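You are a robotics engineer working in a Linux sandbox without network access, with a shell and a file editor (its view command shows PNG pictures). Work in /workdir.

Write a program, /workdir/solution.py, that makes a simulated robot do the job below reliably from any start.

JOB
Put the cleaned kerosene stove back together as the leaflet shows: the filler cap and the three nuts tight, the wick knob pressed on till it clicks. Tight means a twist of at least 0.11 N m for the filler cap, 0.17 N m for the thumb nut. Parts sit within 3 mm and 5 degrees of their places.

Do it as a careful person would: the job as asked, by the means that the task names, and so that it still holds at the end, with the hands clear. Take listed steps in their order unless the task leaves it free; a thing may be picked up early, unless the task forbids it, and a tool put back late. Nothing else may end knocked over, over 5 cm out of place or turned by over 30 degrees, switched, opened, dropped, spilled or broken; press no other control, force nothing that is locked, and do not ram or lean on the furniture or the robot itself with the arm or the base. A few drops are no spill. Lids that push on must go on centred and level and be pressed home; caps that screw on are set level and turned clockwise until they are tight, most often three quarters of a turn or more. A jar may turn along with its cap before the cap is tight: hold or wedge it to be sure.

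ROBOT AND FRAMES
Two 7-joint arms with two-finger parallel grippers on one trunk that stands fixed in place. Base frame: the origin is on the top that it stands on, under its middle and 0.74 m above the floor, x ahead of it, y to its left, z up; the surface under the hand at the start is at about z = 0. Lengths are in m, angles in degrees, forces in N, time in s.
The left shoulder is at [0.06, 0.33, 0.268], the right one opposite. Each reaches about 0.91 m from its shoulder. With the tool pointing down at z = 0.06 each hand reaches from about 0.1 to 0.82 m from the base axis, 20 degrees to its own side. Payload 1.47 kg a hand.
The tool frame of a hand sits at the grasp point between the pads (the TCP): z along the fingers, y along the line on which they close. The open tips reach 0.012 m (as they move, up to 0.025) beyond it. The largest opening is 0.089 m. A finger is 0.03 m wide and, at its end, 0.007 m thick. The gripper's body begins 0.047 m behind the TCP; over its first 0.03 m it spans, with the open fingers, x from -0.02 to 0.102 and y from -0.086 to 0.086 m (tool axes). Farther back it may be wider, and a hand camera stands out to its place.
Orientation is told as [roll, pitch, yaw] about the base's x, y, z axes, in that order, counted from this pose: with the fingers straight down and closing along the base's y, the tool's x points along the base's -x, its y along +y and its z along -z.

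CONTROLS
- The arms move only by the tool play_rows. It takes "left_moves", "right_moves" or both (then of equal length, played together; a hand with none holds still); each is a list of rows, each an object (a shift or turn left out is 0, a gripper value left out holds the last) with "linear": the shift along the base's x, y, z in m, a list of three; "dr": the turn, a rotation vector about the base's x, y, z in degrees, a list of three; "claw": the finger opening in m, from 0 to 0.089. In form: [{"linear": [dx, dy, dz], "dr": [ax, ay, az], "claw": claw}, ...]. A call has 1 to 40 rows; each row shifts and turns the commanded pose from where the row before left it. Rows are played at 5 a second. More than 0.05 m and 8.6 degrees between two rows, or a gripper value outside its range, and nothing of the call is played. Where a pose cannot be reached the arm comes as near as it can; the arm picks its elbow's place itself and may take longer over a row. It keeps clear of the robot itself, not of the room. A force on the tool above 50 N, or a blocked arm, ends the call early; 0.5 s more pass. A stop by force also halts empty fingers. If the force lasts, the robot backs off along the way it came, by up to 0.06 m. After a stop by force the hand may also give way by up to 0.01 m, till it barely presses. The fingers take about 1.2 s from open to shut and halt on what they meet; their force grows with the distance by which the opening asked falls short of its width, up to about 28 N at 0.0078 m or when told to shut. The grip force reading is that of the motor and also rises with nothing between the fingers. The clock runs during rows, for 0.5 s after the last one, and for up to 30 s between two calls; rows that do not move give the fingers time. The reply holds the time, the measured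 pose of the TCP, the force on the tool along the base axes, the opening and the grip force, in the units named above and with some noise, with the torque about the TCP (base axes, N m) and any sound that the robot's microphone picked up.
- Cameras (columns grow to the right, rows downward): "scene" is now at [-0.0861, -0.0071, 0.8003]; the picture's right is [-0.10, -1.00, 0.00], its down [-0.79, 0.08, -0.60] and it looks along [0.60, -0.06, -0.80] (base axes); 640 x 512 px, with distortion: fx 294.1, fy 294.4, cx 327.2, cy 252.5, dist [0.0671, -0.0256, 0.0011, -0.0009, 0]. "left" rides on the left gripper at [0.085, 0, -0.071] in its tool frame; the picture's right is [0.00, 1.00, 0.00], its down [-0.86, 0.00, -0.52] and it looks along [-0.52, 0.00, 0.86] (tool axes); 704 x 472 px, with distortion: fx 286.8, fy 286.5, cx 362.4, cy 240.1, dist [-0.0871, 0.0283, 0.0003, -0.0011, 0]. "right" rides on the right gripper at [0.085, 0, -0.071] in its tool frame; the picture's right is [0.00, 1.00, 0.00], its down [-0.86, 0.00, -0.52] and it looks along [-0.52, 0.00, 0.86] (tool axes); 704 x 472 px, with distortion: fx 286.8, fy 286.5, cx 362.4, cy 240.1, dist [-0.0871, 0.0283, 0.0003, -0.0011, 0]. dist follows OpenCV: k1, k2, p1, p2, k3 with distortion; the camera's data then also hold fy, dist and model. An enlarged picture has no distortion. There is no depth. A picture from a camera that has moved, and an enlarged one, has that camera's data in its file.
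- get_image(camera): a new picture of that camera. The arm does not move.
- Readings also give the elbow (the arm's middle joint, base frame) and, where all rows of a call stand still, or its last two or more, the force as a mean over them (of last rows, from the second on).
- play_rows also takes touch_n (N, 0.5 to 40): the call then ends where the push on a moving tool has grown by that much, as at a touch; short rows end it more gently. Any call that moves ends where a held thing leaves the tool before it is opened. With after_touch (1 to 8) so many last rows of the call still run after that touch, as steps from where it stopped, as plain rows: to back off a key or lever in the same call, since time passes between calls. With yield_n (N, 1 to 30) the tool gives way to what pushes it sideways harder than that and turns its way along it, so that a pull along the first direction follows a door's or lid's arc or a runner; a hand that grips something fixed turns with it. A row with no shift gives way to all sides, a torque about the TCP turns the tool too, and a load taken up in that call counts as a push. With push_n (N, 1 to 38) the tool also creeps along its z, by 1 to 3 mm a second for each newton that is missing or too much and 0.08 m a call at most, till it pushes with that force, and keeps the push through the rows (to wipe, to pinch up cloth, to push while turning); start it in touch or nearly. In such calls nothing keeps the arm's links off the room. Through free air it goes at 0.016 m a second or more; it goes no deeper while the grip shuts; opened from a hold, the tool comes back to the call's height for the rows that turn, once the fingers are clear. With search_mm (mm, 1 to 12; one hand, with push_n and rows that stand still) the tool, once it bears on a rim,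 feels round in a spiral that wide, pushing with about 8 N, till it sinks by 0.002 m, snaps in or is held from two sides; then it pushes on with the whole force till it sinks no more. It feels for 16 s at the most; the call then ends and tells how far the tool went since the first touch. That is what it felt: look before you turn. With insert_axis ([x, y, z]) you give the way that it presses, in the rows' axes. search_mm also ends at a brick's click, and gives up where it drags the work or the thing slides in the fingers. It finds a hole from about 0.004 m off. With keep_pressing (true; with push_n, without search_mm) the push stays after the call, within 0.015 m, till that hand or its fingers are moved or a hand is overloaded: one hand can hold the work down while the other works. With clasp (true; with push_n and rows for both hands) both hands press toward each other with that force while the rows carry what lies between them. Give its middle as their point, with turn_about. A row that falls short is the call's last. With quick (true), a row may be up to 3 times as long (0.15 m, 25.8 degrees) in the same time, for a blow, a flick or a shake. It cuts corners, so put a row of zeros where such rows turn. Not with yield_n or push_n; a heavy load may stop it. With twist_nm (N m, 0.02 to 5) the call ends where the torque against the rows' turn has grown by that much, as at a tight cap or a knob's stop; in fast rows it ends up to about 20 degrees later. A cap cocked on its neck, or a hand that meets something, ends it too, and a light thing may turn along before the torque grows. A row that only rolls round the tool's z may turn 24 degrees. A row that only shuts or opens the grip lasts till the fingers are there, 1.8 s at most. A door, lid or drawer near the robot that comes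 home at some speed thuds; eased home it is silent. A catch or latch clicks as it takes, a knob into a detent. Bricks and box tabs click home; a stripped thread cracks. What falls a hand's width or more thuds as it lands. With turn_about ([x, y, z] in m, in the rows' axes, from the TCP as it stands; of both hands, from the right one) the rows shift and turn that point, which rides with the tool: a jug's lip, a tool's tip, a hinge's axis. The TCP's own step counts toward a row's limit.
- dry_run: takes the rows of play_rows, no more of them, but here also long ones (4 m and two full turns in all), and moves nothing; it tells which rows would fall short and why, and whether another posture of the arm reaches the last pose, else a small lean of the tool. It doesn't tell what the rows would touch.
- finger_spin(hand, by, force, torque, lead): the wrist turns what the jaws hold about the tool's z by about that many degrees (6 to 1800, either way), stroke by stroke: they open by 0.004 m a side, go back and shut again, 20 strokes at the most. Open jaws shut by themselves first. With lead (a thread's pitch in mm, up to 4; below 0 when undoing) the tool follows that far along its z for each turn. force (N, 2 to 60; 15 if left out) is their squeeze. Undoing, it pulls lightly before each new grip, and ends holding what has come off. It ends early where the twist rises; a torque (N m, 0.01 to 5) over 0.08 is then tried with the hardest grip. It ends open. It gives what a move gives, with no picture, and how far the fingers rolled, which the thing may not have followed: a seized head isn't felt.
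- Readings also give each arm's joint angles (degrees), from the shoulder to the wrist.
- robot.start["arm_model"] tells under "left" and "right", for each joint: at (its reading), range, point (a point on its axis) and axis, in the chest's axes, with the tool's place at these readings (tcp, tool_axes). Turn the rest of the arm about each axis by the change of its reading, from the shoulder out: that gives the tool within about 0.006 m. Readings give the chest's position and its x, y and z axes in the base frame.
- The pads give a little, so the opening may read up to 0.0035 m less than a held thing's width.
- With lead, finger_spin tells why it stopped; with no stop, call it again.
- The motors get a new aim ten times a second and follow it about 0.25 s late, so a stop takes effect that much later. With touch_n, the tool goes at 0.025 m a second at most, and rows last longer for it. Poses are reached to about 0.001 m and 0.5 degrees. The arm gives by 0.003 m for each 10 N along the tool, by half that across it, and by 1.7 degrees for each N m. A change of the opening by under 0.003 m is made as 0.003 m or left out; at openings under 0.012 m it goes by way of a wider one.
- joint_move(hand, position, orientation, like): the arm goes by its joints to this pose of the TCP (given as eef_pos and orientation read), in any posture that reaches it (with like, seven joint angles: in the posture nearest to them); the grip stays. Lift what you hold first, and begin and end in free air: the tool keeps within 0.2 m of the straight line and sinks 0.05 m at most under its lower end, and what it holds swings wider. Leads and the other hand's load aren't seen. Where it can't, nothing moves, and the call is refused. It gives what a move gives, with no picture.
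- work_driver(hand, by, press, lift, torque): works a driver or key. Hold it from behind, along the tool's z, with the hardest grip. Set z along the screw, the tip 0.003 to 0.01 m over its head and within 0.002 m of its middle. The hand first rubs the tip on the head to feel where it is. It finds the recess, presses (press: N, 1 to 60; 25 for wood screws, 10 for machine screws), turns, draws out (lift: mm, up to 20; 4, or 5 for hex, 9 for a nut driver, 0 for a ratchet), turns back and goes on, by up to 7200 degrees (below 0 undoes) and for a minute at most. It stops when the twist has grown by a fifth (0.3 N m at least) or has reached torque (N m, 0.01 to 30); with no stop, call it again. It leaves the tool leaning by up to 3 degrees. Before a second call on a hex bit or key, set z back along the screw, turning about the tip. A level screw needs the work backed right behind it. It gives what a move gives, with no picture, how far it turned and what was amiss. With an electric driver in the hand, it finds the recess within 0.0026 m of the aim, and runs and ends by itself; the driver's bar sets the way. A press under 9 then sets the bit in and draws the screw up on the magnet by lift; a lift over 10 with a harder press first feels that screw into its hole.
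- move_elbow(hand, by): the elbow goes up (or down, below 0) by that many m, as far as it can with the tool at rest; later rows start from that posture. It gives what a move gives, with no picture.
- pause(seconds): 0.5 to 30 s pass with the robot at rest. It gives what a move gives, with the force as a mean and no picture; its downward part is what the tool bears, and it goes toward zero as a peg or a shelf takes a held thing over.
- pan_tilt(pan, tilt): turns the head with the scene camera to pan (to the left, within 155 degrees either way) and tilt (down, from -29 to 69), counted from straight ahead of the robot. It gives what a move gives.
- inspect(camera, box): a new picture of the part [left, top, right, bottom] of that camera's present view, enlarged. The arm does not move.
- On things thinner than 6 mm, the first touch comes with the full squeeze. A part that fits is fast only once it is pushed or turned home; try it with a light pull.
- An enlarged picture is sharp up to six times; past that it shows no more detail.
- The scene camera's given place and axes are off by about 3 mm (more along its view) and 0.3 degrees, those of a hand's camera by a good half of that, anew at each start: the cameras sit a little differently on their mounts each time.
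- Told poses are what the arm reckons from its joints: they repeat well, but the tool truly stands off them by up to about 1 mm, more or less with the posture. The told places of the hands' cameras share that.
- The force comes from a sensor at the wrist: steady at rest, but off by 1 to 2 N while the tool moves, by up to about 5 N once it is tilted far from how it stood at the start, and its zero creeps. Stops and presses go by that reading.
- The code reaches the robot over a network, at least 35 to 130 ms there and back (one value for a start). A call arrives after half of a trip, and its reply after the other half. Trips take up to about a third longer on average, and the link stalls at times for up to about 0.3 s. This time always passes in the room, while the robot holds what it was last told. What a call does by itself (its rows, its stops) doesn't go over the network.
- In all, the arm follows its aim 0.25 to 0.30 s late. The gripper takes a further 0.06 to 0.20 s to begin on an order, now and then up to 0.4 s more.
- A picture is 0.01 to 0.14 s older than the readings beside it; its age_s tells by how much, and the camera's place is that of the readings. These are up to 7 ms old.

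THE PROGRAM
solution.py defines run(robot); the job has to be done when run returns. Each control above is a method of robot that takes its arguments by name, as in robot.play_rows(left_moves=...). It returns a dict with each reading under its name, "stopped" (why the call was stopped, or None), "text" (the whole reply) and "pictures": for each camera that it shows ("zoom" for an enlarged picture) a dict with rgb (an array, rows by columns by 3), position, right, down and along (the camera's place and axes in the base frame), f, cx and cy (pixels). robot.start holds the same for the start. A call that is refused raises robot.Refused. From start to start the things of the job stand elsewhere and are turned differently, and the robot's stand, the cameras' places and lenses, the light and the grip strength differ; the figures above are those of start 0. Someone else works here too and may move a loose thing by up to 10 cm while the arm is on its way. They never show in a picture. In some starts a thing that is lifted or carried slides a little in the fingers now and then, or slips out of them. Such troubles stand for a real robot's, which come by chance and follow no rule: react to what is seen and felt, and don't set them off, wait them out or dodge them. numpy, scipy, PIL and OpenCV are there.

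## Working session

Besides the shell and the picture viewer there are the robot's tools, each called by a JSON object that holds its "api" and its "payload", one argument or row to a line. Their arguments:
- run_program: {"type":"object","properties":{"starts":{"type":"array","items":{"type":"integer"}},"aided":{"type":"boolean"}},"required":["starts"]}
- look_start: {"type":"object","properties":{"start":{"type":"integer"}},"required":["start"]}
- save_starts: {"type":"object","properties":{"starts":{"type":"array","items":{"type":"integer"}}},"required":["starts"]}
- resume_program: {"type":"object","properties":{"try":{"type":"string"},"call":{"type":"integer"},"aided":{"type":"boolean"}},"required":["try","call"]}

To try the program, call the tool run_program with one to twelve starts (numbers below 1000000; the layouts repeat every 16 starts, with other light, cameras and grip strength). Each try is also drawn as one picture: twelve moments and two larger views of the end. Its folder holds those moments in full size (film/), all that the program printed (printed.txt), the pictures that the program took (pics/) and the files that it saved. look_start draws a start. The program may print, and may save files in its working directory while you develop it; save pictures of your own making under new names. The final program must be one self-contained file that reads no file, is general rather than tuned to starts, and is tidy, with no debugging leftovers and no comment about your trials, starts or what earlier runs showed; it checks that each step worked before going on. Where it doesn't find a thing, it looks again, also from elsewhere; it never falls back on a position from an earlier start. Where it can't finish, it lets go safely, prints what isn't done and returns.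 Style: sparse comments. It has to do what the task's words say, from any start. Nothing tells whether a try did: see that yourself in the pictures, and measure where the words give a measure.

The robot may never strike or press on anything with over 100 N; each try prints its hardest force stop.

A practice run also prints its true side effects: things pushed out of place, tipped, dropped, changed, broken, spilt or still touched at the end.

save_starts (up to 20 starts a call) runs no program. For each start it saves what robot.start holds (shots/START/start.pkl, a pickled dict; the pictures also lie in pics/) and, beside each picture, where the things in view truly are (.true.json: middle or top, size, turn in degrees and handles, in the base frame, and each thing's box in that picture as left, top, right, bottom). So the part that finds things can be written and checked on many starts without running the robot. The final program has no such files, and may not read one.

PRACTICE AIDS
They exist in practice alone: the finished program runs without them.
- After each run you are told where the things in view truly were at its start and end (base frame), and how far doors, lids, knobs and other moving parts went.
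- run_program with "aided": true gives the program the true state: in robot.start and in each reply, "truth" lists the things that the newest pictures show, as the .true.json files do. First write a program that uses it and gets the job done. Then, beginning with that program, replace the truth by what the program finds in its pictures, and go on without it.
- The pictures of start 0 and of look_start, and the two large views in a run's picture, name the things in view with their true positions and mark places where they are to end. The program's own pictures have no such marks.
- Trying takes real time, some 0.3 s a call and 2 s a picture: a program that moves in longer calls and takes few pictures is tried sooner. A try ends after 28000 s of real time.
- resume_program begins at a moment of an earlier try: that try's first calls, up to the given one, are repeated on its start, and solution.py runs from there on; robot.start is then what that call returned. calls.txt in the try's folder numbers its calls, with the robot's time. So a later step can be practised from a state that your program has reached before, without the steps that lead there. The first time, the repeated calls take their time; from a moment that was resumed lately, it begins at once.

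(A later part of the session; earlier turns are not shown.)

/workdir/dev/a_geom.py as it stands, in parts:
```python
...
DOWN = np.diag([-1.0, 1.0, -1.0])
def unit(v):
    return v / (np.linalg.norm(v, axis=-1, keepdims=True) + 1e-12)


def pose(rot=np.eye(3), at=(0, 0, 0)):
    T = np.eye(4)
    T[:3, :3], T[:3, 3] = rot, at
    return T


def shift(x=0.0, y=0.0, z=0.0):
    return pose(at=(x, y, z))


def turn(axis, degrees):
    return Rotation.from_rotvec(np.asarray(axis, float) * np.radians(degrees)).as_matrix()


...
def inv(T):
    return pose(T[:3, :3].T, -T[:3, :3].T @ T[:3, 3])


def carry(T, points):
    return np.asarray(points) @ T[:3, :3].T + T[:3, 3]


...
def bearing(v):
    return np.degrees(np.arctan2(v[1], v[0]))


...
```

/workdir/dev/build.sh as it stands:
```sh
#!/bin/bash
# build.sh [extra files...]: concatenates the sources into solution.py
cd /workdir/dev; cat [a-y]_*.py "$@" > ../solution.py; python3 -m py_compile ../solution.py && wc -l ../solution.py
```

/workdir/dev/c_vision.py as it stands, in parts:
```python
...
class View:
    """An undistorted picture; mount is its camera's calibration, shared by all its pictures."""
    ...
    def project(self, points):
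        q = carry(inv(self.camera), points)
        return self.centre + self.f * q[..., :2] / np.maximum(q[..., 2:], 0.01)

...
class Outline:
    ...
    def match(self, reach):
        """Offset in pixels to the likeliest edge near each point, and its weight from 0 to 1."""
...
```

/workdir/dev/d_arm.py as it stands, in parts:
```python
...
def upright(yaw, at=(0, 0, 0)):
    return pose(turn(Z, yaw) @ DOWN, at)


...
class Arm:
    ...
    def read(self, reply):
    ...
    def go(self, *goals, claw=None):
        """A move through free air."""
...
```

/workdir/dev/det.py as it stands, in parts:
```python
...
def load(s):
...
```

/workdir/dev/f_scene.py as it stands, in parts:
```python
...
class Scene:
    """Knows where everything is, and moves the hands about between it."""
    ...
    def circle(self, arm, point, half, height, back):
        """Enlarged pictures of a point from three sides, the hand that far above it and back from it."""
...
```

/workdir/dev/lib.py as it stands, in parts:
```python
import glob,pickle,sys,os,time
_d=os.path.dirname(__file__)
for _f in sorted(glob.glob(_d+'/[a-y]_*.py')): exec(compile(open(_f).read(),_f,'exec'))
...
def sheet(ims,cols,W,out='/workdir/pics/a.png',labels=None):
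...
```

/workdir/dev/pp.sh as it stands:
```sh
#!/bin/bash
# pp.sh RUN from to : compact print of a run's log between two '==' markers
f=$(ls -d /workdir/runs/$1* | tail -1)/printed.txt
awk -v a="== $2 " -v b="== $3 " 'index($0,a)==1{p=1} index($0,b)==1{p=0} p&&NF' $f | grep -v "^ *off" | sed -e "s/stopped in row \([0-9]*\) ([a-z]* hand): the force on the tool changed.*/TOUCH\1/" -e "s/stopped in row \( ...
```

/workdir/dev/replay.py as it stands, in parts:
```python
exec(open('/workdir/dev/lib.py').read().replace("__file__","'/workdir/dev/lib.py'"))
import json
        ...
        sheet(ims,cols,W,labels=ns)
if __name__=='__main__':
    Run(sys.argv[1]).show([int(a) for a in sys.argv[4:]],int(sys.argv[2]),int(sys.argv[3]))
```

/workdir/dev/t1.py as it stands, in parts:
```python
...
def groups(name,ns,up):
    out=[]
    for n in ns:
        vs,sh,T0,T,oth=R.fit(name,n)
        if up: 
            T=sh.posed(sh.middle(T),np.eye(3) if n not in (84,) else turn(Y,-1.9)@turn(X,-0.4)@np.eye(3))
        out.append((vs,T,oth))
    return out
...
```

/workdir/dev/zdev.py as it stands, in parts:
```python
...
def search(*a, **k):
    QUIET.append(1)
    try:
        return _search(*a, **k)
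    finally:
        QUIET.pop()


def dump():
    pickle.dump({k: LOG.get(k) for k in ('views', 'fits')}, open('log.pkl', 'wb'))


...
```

View /workdir/start0/pics/000_scene.png

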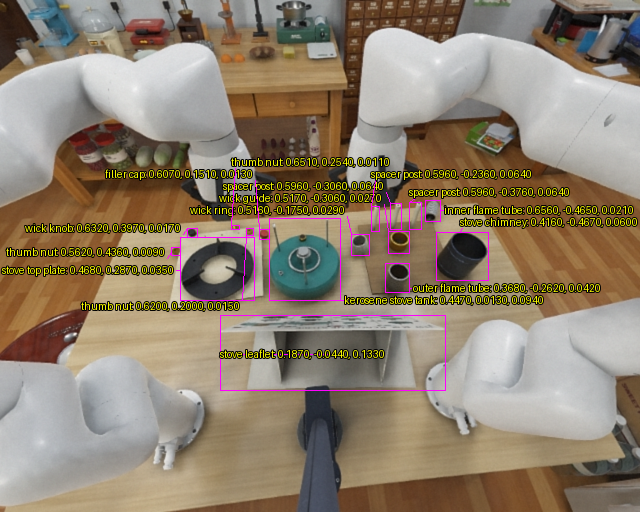

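```bash
cd /workdir/dev; cat lib.py | head -30; grep -h "leant" ../runs/0[12]*/printed.txt | wc -l; cat > t11.py <<'E'
exec(open('/workdir/dev/lib.py').read().replace("__file__","'/workdir/dev/lib.py'"))
import json,ast
def leaf(s):
    d=json.load(open(glob.glob(f'/workdir/shots/{s%16}/pics/*scene*.true.json')[0]))
    t=[t for t in (d if isinstance(d,list) else d['things']) if 'leaflet' in t['name']][0]
    return t
for s in range(16): print(s, leaf(s)['centre'], leaf(s)['yaw'], leaf(s)['size'])
for f in sorted(glob.glob('/workdir/runs/0[12]*/printed.txt')):
    for l in open(f):
        if 'leant' in l:
            m=re.match(r'\s*#(\d+) (.) n\d+ .*?(\[.*?\]) (\[.*?\]) F',l)
            print(f.split('/')[3], m and m.groups(), re.search(r'the \w+ ([a-z ]*) leant on something,? up to (\d+)',l).groups(), re.findall(r'\[[^\[]*\]\s*$',l))
E
python3 t11.py
```

```text
import glob,pickle,sys,os,time
_d=os.path.dirname(__file__)
for _f in sorted(glob.glob(_d+'/[a-y]_*.py')): exec(compile(open(_f).read(),_f,'exec'))
np.set_printoptions(precision=4,suppress=True,linewidth=200)
def overlay(view,items,others=(),scale=1.0):
    im=view.rgb.copy()
    for k,(shape,T) in enumerate(items):
        o=Outline(view,shape,T,others)
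        col=[(255,0,255),(0,255,0),(255,255,0),(0,255,255)][k%4]
        for p,t in zip(o.uv,o.tangent):
            cv2.line(im,tuple(((p-2*t)*16).astype(int)),tuple(((p+2*t)*16).astype(int)),col,1,cv2.LINE_AA,4)
    return im
def sheet(ims,cols,W,out='/workdir/pics/a.png',labels=None):
    H=int(W*474/704); rows=(len(ims)+cols-1)//cols
    m=np.zeros((H*rows,W*cols,3),np.uint8)
    for k,im in enumerate(ims):
        s=min(W/im.shape[1],H/im.shape[0])
        im=cv2.resize(im,None,fx=s,fy=s,interpolation=cv2.INTER_AREA)[:H,:W].copy()
        if labels: cv2.putText(im,str(labels[k]),(3,14),cv2.FONT_HERSHEY_SIMPLEX,0.45,(255,255,0),1,cv2.LINE_AA)
        m[(k//cols)*H:(k//cols)*H+im.shape[0],(k%cols)*W:(k%cols)*W+im.shape[1]]=im
    cv2.imwrite(out,m[...,::-1])
def dimfit(views,make,par,free,T,dofs,mounts=(),reaches=(12,8,5,3,2,2),slop=0.5):
    """joint fit of dimensions, pose, camera mounts and a shift per arm posture (sigma slop mm)"""
    par=dict(par); T=T.copy()
    key=lambda v:tuple(np.round(v.tool[:3,3]/0.01))+tuple(np.round(v.tool[:3,0],1))
    groups=sorted({key(v) for v in views})
    for v in views:
        if not hasattr(v,'slop'): v.slop=np.zeros(3)
    for reach in reaches:
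        sh=make(par); A=[];b=[];w=[]; shs=[]
30
0 [0.187, -0.044, 0.133] 85.0 [0.42, 0.193, 0.265]
1 [0.202, 0.034, 0.133] 86.0 [0.42, 0.193, 0.265]
2 [0.241, 0.152, 0.133] 90.0 [0.42, 0.193, 0.265]Traceback (most recent call last):
  File "/workdir/dev/t11.py", line 7, in <module>
    for s in range(16): print(s, leaf(s)['centre'], leaf(s)['yaw'], leaf(s)['size'])
                                 ~~~~^^^
  File "/workdir/dev/t11.py", line 5, in leaf
    t=[t for t in (d if isinstance(d,list) else d['things']) if 'leaflet' in t['name']][0]
      ~~~~~~~~~~~~~~~~~~~~~~~~~~~~~~~~~~~~~~~~~~~~~~~~~~~~~~~~~~~~~~~~~~~~~~~~~~~~~~~~~^^^
IndexError: list index out of range
```

```bash
cd /workdir/dev; cat > t11.py <<'E'
exec(open('/workdir/dev/lib.py').read().replace("__file__","'/workdir/dev/lib.py'"))
import json,ast
def leaf(s):
    for f in glob.glob(f'/workdir/shots/{s%16}/pics/*.true.json'):
        d=json.load(open(f))
        for t in (d if isinstance(d,list) else d['things']):
            if 'leaflet' in t['name']: return t
if __name__=='__main__':
  for s in range(16):
    t=leaf(s); f=sorted(g for g in glob.glob('/workdir/runs/0[12]*/state_*.pkl') if int(g.split('start')[1].split('/')[0])%16==s)
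    L=None
    if f:
        L=pickle.load(open(f[-1],'rb'))['extra'].get('leaflet')
    print(s, t and (t['centre'], t['yaw']), L is not None and (L[:2,3].round(3), round(bearing(L[:3,0])), t and carry(inv(L),t['centre']).round(3)))
  for f in sorted(glob.glob('/workdir/runs/0[12]*/printed.txt')):
    for l in open(f):
        if 'leant' in l:
            m=re.match(r'\s*#(\d+) (.) n\d+ .*?(\[.*?\]) (\[.*?\]) F',l)
            print(f.split('/')[3], m and m.groups(), re.findall(r'the \w+ ([a-z ]*) leant on something,? up to (\d+)',l), re.findall(r'\[[^\[]*\]\s*$',l))
E
python3 t11.py
```

```text
0 ([0.187, -0.044, 0.133], 85.0) (array([ 0.28 , -0.052]), -4, array([-0.093,  0.001,  0.133]))
1 ([0.202, 0.034, 0.133], 86.0) (array([0.296, 0.028]), -4, array([-0.094, -0.001,  0.133]))
2 ([0.241, 0.152, 0.133], 90.0) (array([0.332, 0.156]), 1, array([-0.091, -0.002,  0.133]))
3 None (array([0.312, 0.004]), -5, None)
4 ([0.216, 0.024, 0.133], 84.0) (array([0.304, 0.008]), -6, array([-0.089,  0.007,  0.133]))
5 ([0.177, 0.031, 0.133], 91.0) (array([0.268, 0.028]), 2, array([-0.091,  0.006,  0.133]))
6 ([0.259, 0.028, 0.133], 88.0) (array([0.352, 0.02 ]), -2, array([-0.093,  0.005,  0.133]))
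7 ([0.228, 0.16, 0.133], 90.0) (array([0.32 , 0.156]), -1, array([-0.092,  0.002,  0.133]))
8 ([0.188, -0.02, 0.133], 94.0) (array([ 0.284, -0.02 ]), 4, array([-0.096,  0.007,  0.133]))
9 None (array([ 0.316, -0.012]), -9, None)
10 None (array([ 0.328, -0.036]), -2, None)
11 ([0.229, 0.026, 0.133], 94.0) (array([0.324, 0.032]), 4, array([-0.095,  0.001,  0.133]))
12 None (array([ 0.316, -0.008]), 19, None)
13 None (array([ 0.304, -0.064]), -1, None)
14 ([0.229, -0.106, 0.133], 90.0) (array([ 0.324, -0.108]), 1, array([-0.095,  0.004,  0.133]))
15 ([0.234, 0.025, 0.133], 80.0) (array([0.324, 0.012]), -10, array([-0.091, -0.003,  0.133]))
017_start32 ('252', 'r', '[645.1, -514.5, 142.9]', '[0.1, -0.4, 77.3]') [('upper arm', '5')] []
017_start32 ('254', 'r', '[706.1, -475.8, 142.7]', '[0.1, 0.1, 167.2]') [('upper arm', '16')] []
017_start32 ('256', 'r', '[666.9, -415.9, 143.1]', '[-0.1, 0.0, -102.5]') [('upper arm', '13')] []
017_start32 ('266', 'r', '[704.9, -476.5, 142.8]', '[0.1, 0.0, 167.4]') [('upper arm', '17')] []
017_start32 ('268', 'r', '[666.2, -416.5, 142.9]', '[0.1, 0.1, -102.8]') [('upper arm', '16')] []
017_start32 ('277', 'r', '[705.1, -476.0, 143.3]', '[0.2, 0.0, 167.5]') [('upper arm', '13')] []
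017_start32 ('279', 'r', '[666.3, -415.6, 142.6]', '[0.0, -0.1, -102.9]') [('upper arm', '11')] []
017_start32 ('290', 'r', '[705.3, -476.8, 142.7]', '[0.1, -0.1, 167.4]') [('upper arm', '4')] []
017_start32 ('292', 'r', '[667.0, -416.0, 142.3]', '[0.0, -0.1, -103.0]') [('upper arm', '4')] []
017_start43 ('52', 'l', '[705.0, 428.7, 37.4]', '[0.4, -11.3, -175.9]') [('upper arm', '5')] []
017_start43 ('53', 'l', '[705.1, 428.5, 37.6]', '[0.4, -11.3, -175.9]') [('upper arm', '4')] []
017_start43 ('54', 'l', '[705.7, 428.9, 49.8]', '[0.4, -11.3, -175.9]') [('upper arm', '6')] []
020_start64 ('355', 'r', '[643.8, -512.0, 139.7]', '[-0.1, 0.1, 77.5]') [('upper arm', '6')] ['[-19.6, 31.9, 3.0, 87.9, -1.9, 60.2, 86.4]\n']
020_start64 ('357', 'r', '[704.7, -475.0, 140.0]', '[0.0, 0.2, 167.6]') [('upper arm', '14')] ['[-25.0, 44.5, 19.4, 69.4, -14.5, 68.3, 7.0]\n']
020_start64 ('358', 'r', '[704.8, -474.9, 139.9]', '[0.0, 0.2, 167.6]') [('upper arm', '6')] ['[-25.0, 44.5, 19.4, 69.4, -14.5, 68.3, 7.0]\n']
020_start64 ('360', 'r', '[703.4, -474.5, 159.3]', '[0.0, 0.1, 167.3]') [('upper arm', '8')] ['[-24.8, 43.4, 19.4, 68.0, -14.0, 70.7, 6.9]\n']
020_start64 ('362', 'r', '[665.6, -414.8, 159.4]', '[0.2, -0.2, -102.6]') [('upper arm', '5')] ['[-36.1, 36.2, 37.8, 85.7, -23.6, 65.9, -71.4]\n']
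020_start64 ('387', 'r', '[564.7, -591.2, 142.0]', '[-0.2, 47.2, -140.7]') [('upper arm', '5')] ['[-75.4, 27.3, 38.3, 112.7, 43.9, 46.0, -112.4]\n']
020_start65 ('701', 'l', '[689.6, 206.1, 59.1]', '[-15.7, -16.9, 153.4]') [('upper arm', '10')] ['[19.8, 58.9, -4.2, 55.3, -14.8, 80.2, -7.4]\n']
020_start65 ('702', 'l', '[690.1, 205.5, 36.3]', '[-15.7, -16.8, 153.5]') [('upper arm', '19')] ['[19.7, 60.7, -4.2, 55.7, -14.8, 78.0, -6.7]\n']
020_start65 ('703', 'l', '[689.6, 205.3, 36.1]', '[-15.7, -16.7, 153.5]') [('upper arm', '19')] ['[19.8, 60.4, -4.2, 56.3, -14.9, 77.6, -6.5]\n']
020_start65 ('704', 'l', '[689.8, 205.4, 47.1]', '[-15.7, -16.8, 153.5]') [('upper arm', '14')] ['[19.8, 59.7, -4.2, 55.8, -14.8, 78.9, -7.0]\n']
020_start65 ('705', 'l', '[689.5, 206.1, 80.7]', '[-15.7, -16.8, 153.5]') [('upper arm', '6')] ['[19.9, 57.3, -4.3, 54.6, -14.7, 82.3, -8.0]\n']
020_start71 ('632', 'l', '[708.4, 210.8, 80.1]', '[0.1, -11.2, -175.3]') [('upper arm', '38')] ['[8.1, 60.5, 2.9, 47.3, 0.4, 83.1, 14.4]\n']
020_start71 ('634', 'l', '[707.9, 210.6, 59.8]', '[0.1, -11.1, -175.3]') [('upper arm', '33')] ['[8.1, 61.3, 2.9, 49.2, 0.4, 80.3, 14.3]\n']
020_start71 ('635', 'l', '[707.9, 210.7, 59.6]', '[0.1, -11.4, -175.3]') [('upper arm', '36')] ['[8.1, 61.7, 2.9, 48.4, 0.4, 80.9, 14.3]\n']
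020_start71 ('636', 'l', '[707.0, 210.5, 58.4]', '[0.1, -11.4, -175.4]') [('upper arm', '36')] ['[8.2, 61.5, 2.9, 48.9, 0.4, 80.6, 14.3]\n']
020_start71 ('637', 'l', '[707.4, 210.2, 36.6]', '[0.1, -11.4, -175.4]') [('upper arm', '45')] ['[8.2, 63.1, 2.8, 49.7, 0.4, 78.2, 14.2]\n']
020_start71 ('638', 'l', '[702.4, 210.7, 49.0]', '[-0.4, -11.1, -175.2]') [('upper arm', '50')] ['[8.4, 59.9, 2.6, 53.3, 0.1, 77.6, 14.6]\n']
020_start71 ('639', 'l', '[702.0, 211.1, 61.8]', '[-0.4, -11.1, -175.2]') [('upper arm', '4')] ['[8.4, 58.9, 2.7, 53.1, 0.2, 78.9, 14.6]\n']
```

```bash
cd /workdir/dev; head -c 600 ../runs/020_start64/calls.txt; echo; grep -c "hardest press" ../runs/020_start*/printed.txt; grep -h "leant" ../runs/020_start64/printed.txt | cut -c1-330 | head -3; cat > zexp.py <<'E'


import pickle
def run(robot):
    job = Scene(robot)
    left, right = job.arms
    out = []
    def shot(r, cam):
        p = r['pictures'][cam]
        out.append(dict(pic={k: v for k, v in p.items()}, joints=[a.joints for a in job.arms], cam=cam))
    right.go(upright(180 - 90, [0.55, -0.2, 0.40]))
    right.go(upright(180 - 10, [0.66, -0.40, 0.28]))
    left.go(upright(180 + 90, [0.55, 0.2, 0.40]))
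    left.go(upright(180 + 10, [0.66, 0.40, 0.28]))
    print(left.joints, right.joints)
    for pan in (-60, 60):
        robot.pan_tilt(pan=pan, tilt=55)
        shot(robot.inspect(camera='scene', box=[120, 96, 520, 416]), 'zoom')
    for arm in job.arms:
        at = np.array([0.42, 0.15 * arm.side, 0.36])
        arm.go(upright(180 + 90 * arm.side, at))
        goal = pose(turn(Z, bearing(arm.other.shoulder + 0.1 * X - at) + 180) @ turn(Y, 45) @ DOWN, at)
        arm.go(goal)
        print(arm.joints)
        shot(robot.inspect(camera=arm.name, box=[0, 0, 704, 472]), 'zoom')
        arm.go(upright(180 + 10 * arm.side, [0.66, 0.40 * arm.side, 0.36]))
    pickle.dump(dict(out=out, model=robot.start['arm_model']), open('arm.pkl', 'wb'))
E
./build.sh zexp.py
```

```text
1 1.3 s play_rows
2 2.2 s move_elbow
3 3.5 s play_rows
4 4.7 s move_elbow
5 12.6 s play_rows
6 20.4 s play_rows
7 20.6 s inspect
8 20.7 s inspect
9 32.9 s play_rows
10 34.4 s play_rows
11 36.6 s play_rows
12 38.4 s play_rows
13 38.5 s inspect
14 40.9 s play_rows
15 41.0 s inspect
16 43.4 s play_rows
17 43.5 s inspect
18 47.4 s play_rows
19 49.5 s play_rows
20 49.6 s inspect
21 55.5 s play_rows
22 55.6 s inspect
23 59.2 s play_rows
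24 60.6 s play_rows
25 60.8 s inspect
26 63.1 s play_rows
27 63.2 s inspect
28 65.6 s play_rows
29 65.7 s inspect
30 69.5 s play_rows
31 71.8 s play_rows
32 71.9 s i
../runs/020_start64/printed.txt:0
../runs/020_start65/printed.txt:0
../runs/020_start66/printed.txt:0
../runs/020_start69/printed.txt:0
../runs/020_start70/printed.txt:0
../runs/020_start71/printed.txt:92
../runs/020_start72/printed.txt:0
../runs/020_start74/printed.txt:0
../runs/020_start76/printed.txt:0
../runs/020_start77/printed.txt:0
../runs/020_start78/printed.txt:0
../runs/020_start79/printed.txt:0
  #355 r n4  [643.8, -512.0, 139.7] [-0.1, 0.1, 77.5] F [-0.2, -0.5, -0.2] T [0.07, -0.04, -0.01] w 0.0885 0.1  the right upper arm leant on something, up to 6 N [-19.6, 31.9, 3.0, 87.9, -1.9, 60.2, 86.4]
  #357 r n14  [704.7, -475.0, 140.0] [0.0, 0.2, 167.6] F [-0.5, -0.4, -0.1] T [0.06, -0.07, -0.01] w 0.0885 0.0  the right upper arm leant on something, up to 14 N [-25.0, 44.5, 19.4, 69.4, -14.5, 68.3, 7.0]
  #358 r n0 {'hand': 'right', 'by': 0.1} [704.8, -474.9, 139.9] [0.0, 0.2, 167.6] F [-0.5, -0.4, -0.2] T [0.05, -0.07, -0.01] w 0.0885 0.1  the right upper arm leant on something, up to 6 N [-25.0, 44.5, 19.4, 69.4, -14.5, 68.3, 7.0]
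1537 ../solution.py
```

{"api": "run_program", "payload": {
  "starts": [0],
  "aided": true
}}

```text
start 0: the program ran to its end; ended at 60 s after 19 calls; force stops 0; side effects: none; picture: runs/021_start0/film.png
truly, at the start (base frame, m): kerosene stove tank middle [0.447, 0.013, 0.094], turned 91.0 degrees; wick ring middle [0.516, -0.175, 0.029], turned -52.0 degrees; wick guide middle [0.517, -0.306, 0.027], turned -169.0 degrees; inner flame tube middle [0.656, -0.465, 0.021], turned 67.0 degrees; outer flame tube middle [0.368, -0.262, 0.042], turned -98.0 degrees; stove chimney middle [0.416, -0.467, 0.06], turned 104.0 degrees; stove top plate middle [0.468, 0.287, 0.035], turned 94.0 degrees; spacer post middle [0.596, -0.376, 0.064], turned 90.0 degrees; spacer post middle [0.596, -0.306, 0.064], turned 90.0 degrees; spacer post middle [0.596, -0.236, 0.064], turned 90.0 degrees; filler cap middle [0.607, 0.151, 0.013], turned 114.0 degrees; wick knob middle [0.632, 0.397, 0.017], turned 152.0 degrees; thumb nut middle [0.651, 0.254, 0.011], turned -132.0 degrees; thumb nut middle [0.562, 0.436, 0.009], turned 122.0 degrees; thumb nut middle [0.62, 0.2, 0.015], turned 91.0 degrees; stove leaflet middle [0.187, -0.044, 0.133], turned 85.0 degrees
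truly, at the end (base frame, m): kerosene stove tank middle [0.447, 0.013, 0.094], turned 91.0 degrees; wick ring middle [0.516, -0.175, 0.029], turned -52.0 degrees; wick guide middle [0.517, -0.306, 0.027], turned -169.0 degrees; inner flame tube middle [0.656, -0.465, 0.021], turned 67.0 degrees; outer flame tube middle [0.368, -0.262, 0.042], turned -98.0 degrees; stove chimney middle [0.416, -0.467, 0.06], turned 104.0 degrees; stove top plate middle [0.468, 0.287, 0.035], turned 94.0 degrees; spacer post middle [0.596, -0.376, 0.064], turned 90.0 degrees; spacer post middle [0.596, -0.306, 0.064], turned 90.0 degrees; spacer post middle [0.596, -0.236, 0.064], turned 90.0 degrees; filler cap middle [0.607, 0.151, 0.013], turned 114.0 degrees; wick knob middle [0.632, 0.397, 0.017], turned 152.0 degrees; thumb nut middle [0.651, 0.254, 0.011], turned -132.0 degrees; thumb nut middle [0.562, 0.436, 0.009], turned 122.0 degrees; thumb nut middle [0.62, 0.2, 0.015], turned 91.0 degrees; second stove board middle [0.498, 0.289, 0.009], turned 94.0 degrees
[  7.2  27.9 -19.7  72.5   9.1  81.3  -1.9] [  5.2  27.3 -16.8  72.9   7.7  80.9  -1. ]
[  49.9   -8.3  -43.9  110.    35.9   94.4 -114.3]
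   elbow -0.06 -0.037 [ 12.1  34.8 -35.8  51.6  19.6  98.7  -5.6]
[  42.5   -8.1  -37.   110.2   36.5   94.7 -114.9]
   elbow 0.057 0.028 [  8.1  33.3 -27.3  51.3  14.8  98.1  -3.1]
```

```bash
cd /workdir/dev; cat > t12.py <<'E'
exec(open('/workdir/dev/lib.py').read().replace("__file__","'/workdir/dev/lib.py'"))
D=pickle.load(open('/workdir/runs/021_start0/arm.pkl','rb'))
def fk(model,q,chest=np.array([0,0,0.268])):
    P=np.array(model['point'],float);A=np.array(model['axis'],float);tcp=np.array(model['tcp']);R=np.array(model['tool_axes']).T
    for i in range(7):
        r=turn(unit(A[i]),q[i]-model['at'][i]);p=P[i].copy()
        P[i:]=(P[i:]-p)@r.T+p;A[i:]=A[i:]@r.T;tcp=r@(tcp-p)+p;R=r@R
    return P+chest,A,tcp+chest,R
if __name__=='__main__':
  ims=[]
  L=pose(turn(Z,-5),(0.283,-0.052,0))
  for o in D['out']:
    v=View(o['pic'],np.zeros(6)); im=cv2.resize(v.rgb,None,fx=1,fy=1).copy()
    def line(a,b,c): cv2.line(im,tuple(v.project(a).astype(int)),tuple(v.project(b).astype(int)),c,1,cv2.LINE_AA)
    for name,q in zip(('left','right'),o['joints']):
        P,A,tcp,R=fk(D['model'][name],q)
        if carry(inv(v.camera),P[0])[2]<0.15: continue
        line(P[0],P[2],(255,0,0));line(P[2],P[3],(255,0,0));line(P[0]-0.1*A[1],P[0]+0.1*A[1],(0,0,255))
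        for k in range(-2,3): cv2.circle(im,tuple(v.project(P[0]+0.05*k*A[1]).astype(int)),3,(0,160,0) if k>0 else (0,0,255),-1)
        line(P[3]-0.1*A[3],P[3]+0.1*A[3],(0,0,255))
    for y in(-.21,.21):
        line(carry(L,[0,y,0]),carry(L,[-.12,y,.265]),(255,0,255));line(carry(L,[-.193,y,.265]),carry(L,[-.12,y,.265]),(255,0,255));line(carry(L,[-.193,y,.265]),carry(L,[-.193,y,0]),(255,0,255))
    ims.append(im)
  sheet(ims,2,800)
E
python3 t12.py
```

```text
(no output)
```

View /workdir/pics/a.png

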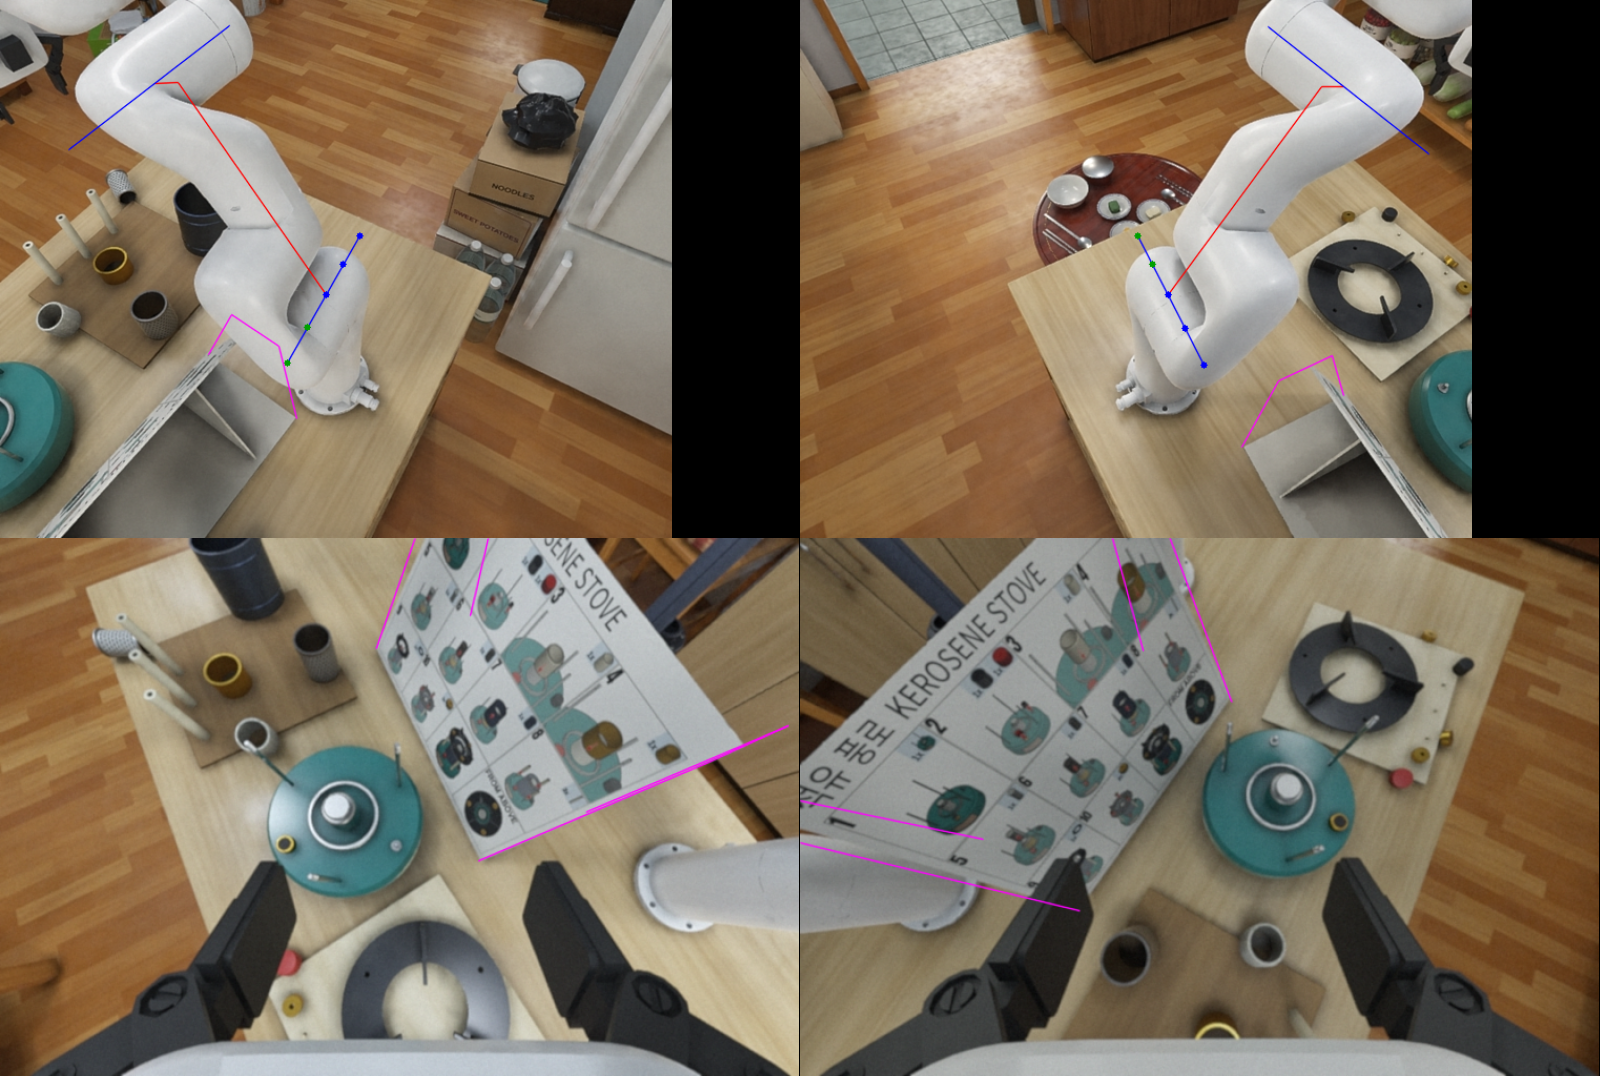

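```bash
cd /workdir/dev; cat > t13.py <<'E'
exec(open('/workdir/dev/t12.py').read().split("if __name__")[0])
import ast
exec(open('/workdir/dev/t11.py').read().split("if __name__")[0].split('\n',1)[1])
def true_leaf(s):
    t=leaf(s)
    if t: return pose(turn(Z,t['yaw']-90),[*t['centre'][:2],0])@shift(0.0965)
    f=sorted(g for g in glob.glob('/workdir/runs/0[12]*/state_*.pkl') if int(g.split('start')[1].split('/')[0])%16==s)
    return pickle.load(open(f[-1],'rb'))['extra'].get('leaflet')@shift(0.003)
def segdist(a,b,pts):
    s=np.clip((pts-a)@(b-a)/((b-a)@(b-a)),0,1); d=np.linalg.norm(a+s[:,None]*(b-a)-pts,axis=1); k=d.argmin(); return d[k],s[k],k
if __name__=='__main__':
  for f in sorted(glob.glob('/workdir/runs/020*/printed.txt')):
    s=int(f.split('start')[1].split('/')[0]); L=true_leaf(s)
    edge=carry(L,[[-0.135,y,0.263] for y in np.linspace(-.21,.21,43)])
    for l in open(f):
        if 'leant' in l:
            h='left' if re.match(r'\s*#\d+ l',l) else 'right'; q=ast.literal_eval(re.findall(r'\[[^\[]*\]\s*$',l)[0].strip())
            P,A,tcp,R=fk(D['model'][h],q); u=unit(P[2]-P[0]); inner=A[1]*(1 if h=='right' else -1)
            fr=np.array([u,inner,np.cross(inner,u)*(1 if h=='right' else -1)])
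            loc=(edge-P[0])@fr.T
            d,t,k=segdist(P[0]+0.075*inner,P[0]+0.075*inner+0.13*u,edge)
            print(s,re.findall(r'up to (\d+)',l),q[:3],round(d,3),round(t,2),k,'local',loc[k].round(3),'mid',np.round(segdist(P[0],P[3],edge),3))
E
python3 t13.py
```

```text
64 ['6'] [-19.6, 31.9, 3.0] 0.043 0.13 0 local [0.017 0.099 0.036] mid [0.104 0.079 0.   ]
64 ['14'] [-25.0, 44.5, 19.4] 0.037 0.13 0 local [0.017 0.102 0.025] mid [0.103 0.092 0.   ]
64 ['6'] [-25.0, 44.5, 19.4] 0.037 0.13 0 local [0.017 0.102 0.025] mid [0.103 0.092 0.   ]
64 ['8'] [-24.8, 43.4, 19.4] 0.037 0.13 0 local [0.017 0.102 0.025] mid [0.103 0.091 0.   ]
64 ['5'] [-36.1, 36.2, 37.8] 0.033 0.01 0 local [0.002 0.106 0.011] mid [0.106 0.049 0.   ]
64 ['5'] [-75.4, 27.3, 38.3] 0.061 0.0 0 local [-0.032  0.088 -0.051] mid [0.107 0.    0.   ]
65 ['10'] [19.8, 58.9, -4.2] 0.081 0.95 39 local [0.124 0.068 0.081] mid [ 0.068  0.43  42.   ]
65 ['19'] [19.7, 60.7, -4.2] 0.077 0.97 39 local [0.126 0.068 0.077] mid [ 0.065  0.436 42.   ]
65 ['19'] [19.8, 60.4, -4.2] 0.078 0.97 39 local [0.126 0.068 0.077] mid [ 0.065  0.435 42.   ]
65 ['14'] [19.8, 59.7, -4.2] 0.079 0.96 39 local [0.125 0.068 0.079] mid [ 0.067  0.433 42.   ]
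65 ['6'] [19.9, 57.3, -4.3] 0.084 0.92 40 local [0.119 0.058 0.083] mid [ 0.071  0.425 42.   ]
71 ['38'] [8.1, 60.5, 2.9] 0.074 0.92 29 local [0.12  0.071 0.074] mid [ 0.048  0.41  36.   ]
71 ['33'] [8.1, 61.3, 2.9] 0.072 0.93 29 local [0.121 0.071 0.072] mid [ 0.046  0.412 36.   ]
71 ['36'] [8.1, 61.7, 2.9] 0.071 0.94 29 local [0.122 0.071 0.071] mid [ 0.046  0.413 36.   ]
71 ['36'] [8.2, 61.5, 2.9] 0.072 0.93 29 local [0.122 0.071 0.072] mid [ 0.046  0.413 36.   ]
71 ['45'] [8.2, 63.1, 2.8] 0.068 0.95 29 local [0.123 0.071 0.068] mid [ 0.043  0.417 36.   ]
71 ['50'] [8.4, 59.9, 2.6] 0.075 0.92 29 local [0.12  0.07  0.075] mid [ 0.049  0.408 36.   ]
71 ['4'] [8.4, 58.9, 2.7] 0.077 0.91 29 local [0.118 0.07  0.077] mid [ 0.052  0.405 36.   ]Traceback (most recent call last):
  File "/workdir/dev/t13.py", line 13, in <module>
    s=int(f.split('start')[1].split('/')[0]); L=true_leaf(s)
                                                ~~~~~~~~~^^^
  File "/workdir/dev/t13.py", line 8, in true_leaf
    return pickle.load(open(f[-1],'rb'))['extra'].get('leaflet')@shift(0.003)
                            ~^^^^
IndexError: list index out of range
```

```bash
cd /workdir/dev; grep -h "hardest press" ../runs/020_start71/printed.txt | head -8 | sed 's/.* w 0/w 0/' | cut -c1-330; grep -h "hardest press" ../runs/0[01]*/printed.txt | sed 's/.*\(hardest press[^|]*\).*/\1/' | cut -c1-70 | sort | uniq -c; ./pp.sh 020_start70 0 1 | grep -v "^ *fit" | sed -n 22,75p
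```

```text
w 0.0351 0.1  the left upper arm leant on something, up to 38 N | hardest press of base, trunk or arm so far: 37 N [8.1, 60.5, 2.9, 47.3, 0.4, 83.1, 14.4]
w 0.0351 0.0  the left upper arm leant on something, up to 33 N | hardest press of base, trunk or arm so far: 37 N [8.1, 61.3, 2.9, 49.2, 0.4, 80.3, 14.3]
w 0.0351 0.1  the left upper arm leant on something, up to 36 N | hardest press of base, trunk or arm so far: 37 N [8.1, 61.7, 2.9, 48.4, 0.4, 80.9, 14.3]
w 0.0351 0.0  the left upper arm leant on something, up to 36 N | hardest press of base, trunk or arm so far: 37 N [8.2, 61.5, 2.9, 48.9, 0.4, 80.6, 14.3]
w 0.0351 0.1  the left upper arm leant on something, up to 45 N | hardest press of base, trunk or arm so far: 45 N [8.2, 63.1, 2.8, 49.7, 0.4, 78.2, 14.2]
w 0.0247 27.7 stopped in row 1 (left hand): the arm was blocked (upper arm on something o the left upper arm leant on something, up to 50 N | hardest press of base, trunk or arm so far: 50 N | stops so far: 1 | stopped in row 1 (left hand): the arm was blocked (upper arm on something outside); the commanded pose is now the measu
w 0.0247 27.7  the left upper arm leant on something, up to 4 N | hardest press of base, trunk or arm so far: 50 N | stops so far: 1 [8.4, 58.9, 2.7, 53.1, 0.2, 78.9, 14.6]
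w 0.0247 28.0  hardest press of base, trunk or arm so far: 50 N | stops so far: 1 
 load [-0.1 -0.1 -0.1] height 6.6292
 #81 l n5 {t3} [684.4 44.8 94.0] [0.6 8.4 160.2] F [-0.2 -0.2 0.9] Tz0.01 w 0.0256 TOUCH5
 #82 l n2 [684.4 44.8 94.0] [0.6 8.4 160.2] F [-0.3 -0.2 0.5] Tz0.02 w 0.0256 
 load [-0.4 -0.1 0.3] height 1.6292
 #83 l n3 {t3} [684.5 44.7 94.0] [0.6 8.4 160.2] F [-0.2 -0.1 0.7] Tz0.02 w 0.0256 TOUCH3
 short 1.6292
 #84 l n2 [684.5 44.6 94.0] [0.6 8.5 160.2] F [-0.2 -0.2 0.6] Tz0.02 w 0.0256 
 #85 l n1 [683.7 44.7 93.9] [0.6 8.4 160.2] F [-0.1 -0.2 0.2] Tz0.01 w 0.0352 
 #86 l n5 {t18} [683.9 44.8 119.5] [0.6 8.5 160.2] F [0.1 -0.1 0.2] Tz0.0 w 0.0352 
 #87 l n5 [683.7 44.7 233.5] [0.6 8.4 160.2] F [-0.2 -0.2 0.1] Tz0.01 w 0.0352 
 #88 l n3 [682.3 44.9 233.2] [0.1 9.9 160.2] F [0.0 -0.1 0.3] Tz0.01 w 0.0 
 #89 l n14 [682.0 44.6 122.2] [-0.1 10.3 160.1] F [0.0 -0.2 0.3] Tz0.02 w 0.0 
 #90 l n11 {t3} [682.4 44.6 108.6] [-0.1 10.2 160.1] F [-0.1 -0.1 1.0] Tz0.0 w 0.0 TOUCH10
 #91 l n2 [682.5 44.6 108.6] [-0.1 10.2 160.1] F [-0.1 -0.2 0.8] Tz0.0 w 0.0 
 #92 l n3 [682.9 44.5 108.5] [-0.1 10.3 160.1] F [-0.3 0.1 2.9] Tz0.01 w 0.0 
 #93 l n3 [682.7 44.4 108.4] [-0.1 10.4 160.1] F [-0.8 0.5 5.2] Tz0.01 w 0.0 
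 #94 l n3 [682.6 44.5 108.3] [-0.1 10.5 160.1] F [-1.3 0.1 7.4] Tz0.01 w 0.0 
 #95 l n3 [682.6 44.5 108.3] [-0.1 10.5 160.1] F [-2.8 0.7 10.1] Tz0.01 w 0.0 
 #96 l n3 [682.1 44.8 107.6] [-0.1 10.5 160.1] F [-3.5 1.7 12.1] Tz0.01 w 0.0 
 #97 l n3 [681.7 45.0 107.3] [0.0 10.6 160.1] F [-3.6 1.8 13.4] Tz0.0 w 0.0 
 #98 l n3 [681.6 45.0 107.3] [0.0 11.0 160.1] F [-2.2 0.4 14.7] Tz0.0 w 0.0 
 #99 l n3 [681.6 45.0 107.3] [0.0 11.0 160.1] F [-3.7 1.2 17.2] Tz0.01 w 0.0 
 #100 l n3 [681.4 44.9 107.2] [0.0 11.2 160.1] F [-2.7 1.1 19.0] Tz0.01 w 0.0 
 #101 l n3 [681.3 45.0 107.2] [0.1 11.4 160.1] F [-0.9 -0.2 20.3] Tz0.0 w 0.0 
 #102 l n3 [681.3 45.0 107.2] [0.1 11.4 160.1] F [-2.3 0.5 23.0] Tz0.0 w 0.0 
 #103 l n3 [681.2 45.0 107.2] [0.0 11.6 160.1] F [-2.0 0.6 24.9] Tz0.01 w 0.0 
 #104 l n3 [681.2 45.0 107.2] [0.0 11.8 160.2] F [-1.9 1.1 26.9] Tz0.01 w 0.0 
 #105 l n3 [681.2 45.0 107.1] [0.0 11.8 160.2] F [-3.4 1.8 29.4] Tz0.01 w 0.0 
 #106 l n3 [681.1 45.0 107.1] [0.1 12.1 160.1] F [-2.3 0.9 30.8] Tz0.0 w 0.0 
 #107 l n3 [681.0 45.0 107.1] [0.0 12.2 160.1] F [-1.5 0.9 32.7] Tz0.0 w 0.0 
 #108 l n3 [681.0 45.0 107.0] [0.1 12.3 160.1] F [-2.3 0.5 35.1] Tz-0.01 w 0.0 
 #109 l n3 [680.9 45.0 107.0] [0.1 12.5 160.1] F [-1.8 0.5 37.1] Tz0.0 w 0.0 
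 #110 l n3 [680.9 45.0 106.9] [0.1 12.5 160.1] F [-3.5 1.5 39.7] Tz-0.01 w 0.0 
 #111 l n3 [680.7 45.3 107.1] [0.1 12.7 160.1] F [3.9 -1.7 31.0] Tz-0.02 w 0.0 
 #112 l n3 [680.7 45.5 107.1] [0.1 12.6 160.1] F [7.0 -3.5 23.5] Tz-0.02 w 0.0 
 #113 l n3 [678.7 46.6 107.5] [0.1 12.1 160.2] F [5.5 -2.8 18.1] Tz0.01 w 0.0 
 #114 l n3 [676.6 47.8 107.5] [0.0 11.3 160.1] F [-1.5 0.1 2.6] Tz0.03 w 0.0 stopped in row 3 (left hand): the force on the tool passed its limit at 50 stops so far: 1 th
 #115 l n2 [676.6 47.8 107.5] [0.0 11.3 160.2] F [-1.9 -0.1 2.2] Tz0.02 w 0.0 stops so far: 1 the hardest at 50 N 
 #116 l n3 [676.5 47.9 107.5] [0.0 11.4 160.2] F [-0.3 -0.4 0.8] Tz0.03 w 0.0 stops so far: 1 the hardest at 50 N 
 #117 l n2 {t18} [676.4 47.7 112.4] [0.0 11.4 160.2] F [-0.3 -0.2 0.1] Tz0.02 w 0.0 stops so far: 1 the hardest at 50 N 
 #118 l n5 [676.1 47.5 232.7] [0.0 11.4 160.2] F [-0.1 -0.3 0.2] Tz0.01 w 0.0 stops so far: 1 the hardest at 50 N 
 sits [ 1.469 -0.501 1.462] 2.2 0.6 0.7
wick knob: it has not clicked
 #121 l n3 [682.4 44.0 232.6] [-0.1 10.3 160.2] F [-0.3 -0.2 0.4] Tz0.02 w 0.0 stops so far: 1 the hardest at 50 N 
 #122 l n14 [682.5 44.5 122.7] [0.1 9.9 160.2] F [-0.1 -0.3 0.4] Tz0.02 w 0.0 stops so far: 1 the hardest at 50 N 
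 #123 l n11 {t3} [682.8 44.5 108.7] [0.1 9.9 160.2] F [-0.6 0.1 0.9] Tz0.01 w 0.0 TOUCH11
 #124 l n2 [682.8 44.5 108.7] [0.1 9.9 160.2] F [-0.3 0.0 0.5] Tz0.01 w 0.0 stops so far: 1 the hardest at 50 N 
 #125 l n3 [683.0 44.4 108.7] [0.1 9.9 160.2] F [-1.3 0.3 2.9] Tz0.01 w 0.0 stops so far: 1 the hardest at 50 N 
 #126 l n3 [682.8 44.4 108.6] [0.0 10.1 160.2] F [-1.4 0.8 5.0] Tz0.02 w 0.0 stops so far: 1 the hardest at 50 N 
 #127 l n3 [682.8 44.5 108.5] [0.1 10.2 160.2] F [-2.3 0.5 7.5] Tz0.02 w 0.0 stops so far: 1 the hardest at 50 N 
 #128 l n3 [682.4 44.7 108.3] [0.1 10.3 160.2] F [-1.9 0.7 9.3] Tz0.01 w 0.0 stops so far: 1 the hardest at 50 N 
 #129 l n3 [682.1 44.8 107.7] [0.1 10.3 160.2] F [-2.4 0.9 10.6] Tz0.01 w 0.0 stops so far: 1 the hardest at 50 N 
 #130 l n3 [681.4 45.1 106.9] [0.1 10.2 160.2] F [-4.3 1.8 13.2] Tz0.01 w 0.0 stops so far: 1 the hardest at 50 N 
 #131 l n3 [681.2 45.2 106.9] [0.2 10.6 160.2] F [-1.4 0.2 13.5] Tz0.01 w 0.0 stops so far: 1 the hardest at 50 N 
```

```bash
cd /workdir/dev; ./pp.sh 020_start70 0 1 | grep -v "^ *fit" | sed -n '76,400p' | awk '/sits|clicked|snap|blocked|limit|\{t3\}/ {print prev; print; next} {prev=$0}' | cut -c1-190 | head -50; grep -h -B2 "snap" ../runs/0[12]*/printed.txt | grep "^  #" | sed 's/ T \[.*\] w/ w/' | awk '{print}' | grep -B1 snap | grep -v snap | grep -v '^--' | sed 's/.*\] \(\[.*\]\) F/\1 F/' | cut -c1-70; grep -c snap ../runs/020*/printed.txt
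```

```text
 #142 l n3 [680.5 45.6 106.7] [0.3 12.2 160.3] F [-1.5 0.5 35.6] Tz0.05 w 0.0 stops so far: 1 the hardest at 50 N 
 #143 l n3 [680.8 45.1 108.4] [0.2 12.2 160.2] F [-0.7 0.4 3.6] Tz0.03 w 0.0 stopped in row 3 (left hand): the arm was blocked; the commanded pose is no stops so far: 2 t
 #157 l n5 [675.7 47.5 230.0] [0.2 12.2 160.2] F [-0.1 -0.2 0.2] Tz0.02 w 0.0 stops so far: 2 the hardest at 50 N 
 sits [ 1.24 -0.652 1.508] 2.1 0.6 0.7
 #157 l n5 [675.7 47.5 230.0] [0.2 12.2 160.2] F [-0.1 -0.2 0.2] Tz0.02 w 0.0 stops so far: 2 the hardest at 50 N 
wick knob: it has not clicked
 #162 l n14 [682.6 44.7 121.5] [-0.1 10.1 160.2] F [-0.1 0.1 0.2] Tz0.02 w 0.0 stops so far: 2 the hardest at 50 N 
 #163 l n11 {t3} [682.5 44.4 108.4] [-0.1 10.1 160.2] F [-0.1 -0.1 0.9] Tz0.02 w 0.0 TOUCH10
 #182 l n3 [680.4 44.9 106.8] [0.0 12.3 160.4] F [-1.8 1.0 35.9] Tz0.07 w 0.0 stops so far: 2 the hardest at 50 N 
 #183 l n3 [680.2 45.6 106.8] [0.0 12.4 160.4] F [-1.7 0.6 2.9] Tz0.03 w 0.0 stopped in row 3 (left hand): the arm was blocked; the commanded pose is no stops so far: 3 t
 #196 l n5 [676.6 46.1 233.0] [0.0 12.5 160.3] F [-0.1 -0.4 0.0] Tz0.02 w 0.0 stops so far: 3 the hardest at 50 N 
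 sits [ 1.194 -0.727 -0.053] 2.4 0.61 0.69
 #196 l n5 [676.6 46.1 233.0] [0.0 12.5 160.3] F [-0.1 -0.4 0.0] Tz0.02 w 0.0 stops so far: 3 the hardest at 50 N 
wick knob: it has not clicked
 #200 l n14 [682.7 44.4 122.2] [0.2 10.1 160.2] F [0.1 -0.2 0.1] Tz0.03 w 0.0 stops so far: 3 the hardest at 50 N 
 #201 l n11 {t3} [683.0 44.3 107.5] [0.2 10.1 160.2] F [-0.8 0.2 1.7] Tz0.02 w 0.0 TOUCH11
 #204 l n5 [683.0 44.0 232.7] [-0.1 9.9 160.1] F [0.0 -0.2 0.1] Tz0.02 w 0.0 stops so far: 3 the hardest at 50 N 
 sits [ 1.017 -0.719 0.411] 1.2 0.62 0.69
[-0.9, -1.4, 111.3] F [-2.0, 1.9, 21.5] w 0.0 22.4  
[-0.4, 0.5, 111.4] F [-3.1, 2.9, 23.6] w 0.0 21.8  
[-0.5, 0.0, 111.3] F [-3.9, 3.6, 27.7] w 0.0 21.8  
[-0.2, 0.3, 120.9] F [-3.6, 3.0, 19.2] w 0.0 22.0  
[-0.1, 0.5, 127.7] F [-3.0, 1.8, 19.2] w 0.0 21.6  
[-0.6, 1.1, 127.3] F [-2.0, 1.6, 23.9] w 0.0 22.5  
[-0.9, 0.6, 111.0] F [-2.7, 1.1, 27.1] w 0.0 21.6  
[-0.9, 0.7, 108.1] F [-3.6, 2.8, 25.7] w 0.0 22.1  
[1.4, 10.0, -81.7] F [5.2, 1.0, 16.5] w 0.0 21.7  
[-0.1, 0.9, 134.7] F [-3.6, 2.0, 21.3] w 0.0 22.2  
[-0.5, 0.9, 121.6] F [-2.5, 1.9, 26.9] w 0.0 22.2   
[-0.5, 0.7, 127.8] F [-3.6, 1.5, 25.5] w 0.0 22.3   
[-0.6, 0.5, 119.9] F [-3.1, 1.3, 23.7] w 0.0 22.1   
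[0.7, 0.3, -143.2] F [-2.5, 1.1, 19.7] w 0.0 22.2   
[0.2, 10.1, 160.2] F [0.1, -0.2, 0.1] w 0.0 21.2  stops so far: 3, the
[-1.1, 0.6, 113.3] F [-2.7, 1.4, 30.6] w 0.0 22.1   
[-0.2, 0.2, 130.5] F [-4.0, 2.7, 19.5] w 0.0 22.0   
[-0.2, 1.0, 127.3] F [-3.0, 2.1, 21.9] w 0.0 21.5   
[-0.2, 1.3, 135.1] F [-2.7, 1.4, 27.4] w 0.0 21.7   
[-0.3, 0.6, 122.4] F [-3.8, 3.0, 19.5] w 0.0 21.6   
[-0.1, 1.1, 125.7] F [-1.9, 2.4, 22.6] w 0.0 22.0   
[-0.9, 1.0, 114.0] F [-2.3, 2.2, 29.5] w 0.0 21.9   
../runs/020_start64/printed.txt:1
../runs/020_start65/printed.txt:1
../runs/020_start66/printed.txt:1
../runs/020_start69/printed.txt:1
../runs/020_start70/printed.txt:1
../runs/020_start71/printed.txt:1
../runs/020_start72/printed.txt:1
../runs/020_start74/printed.txt:1
../runs/020_start76/printed.txt:1
../runs/020_start77/printed.txt:1
../runs/020_start78/printed.txt:1
../runs/020_start79/printed.txt:1
```

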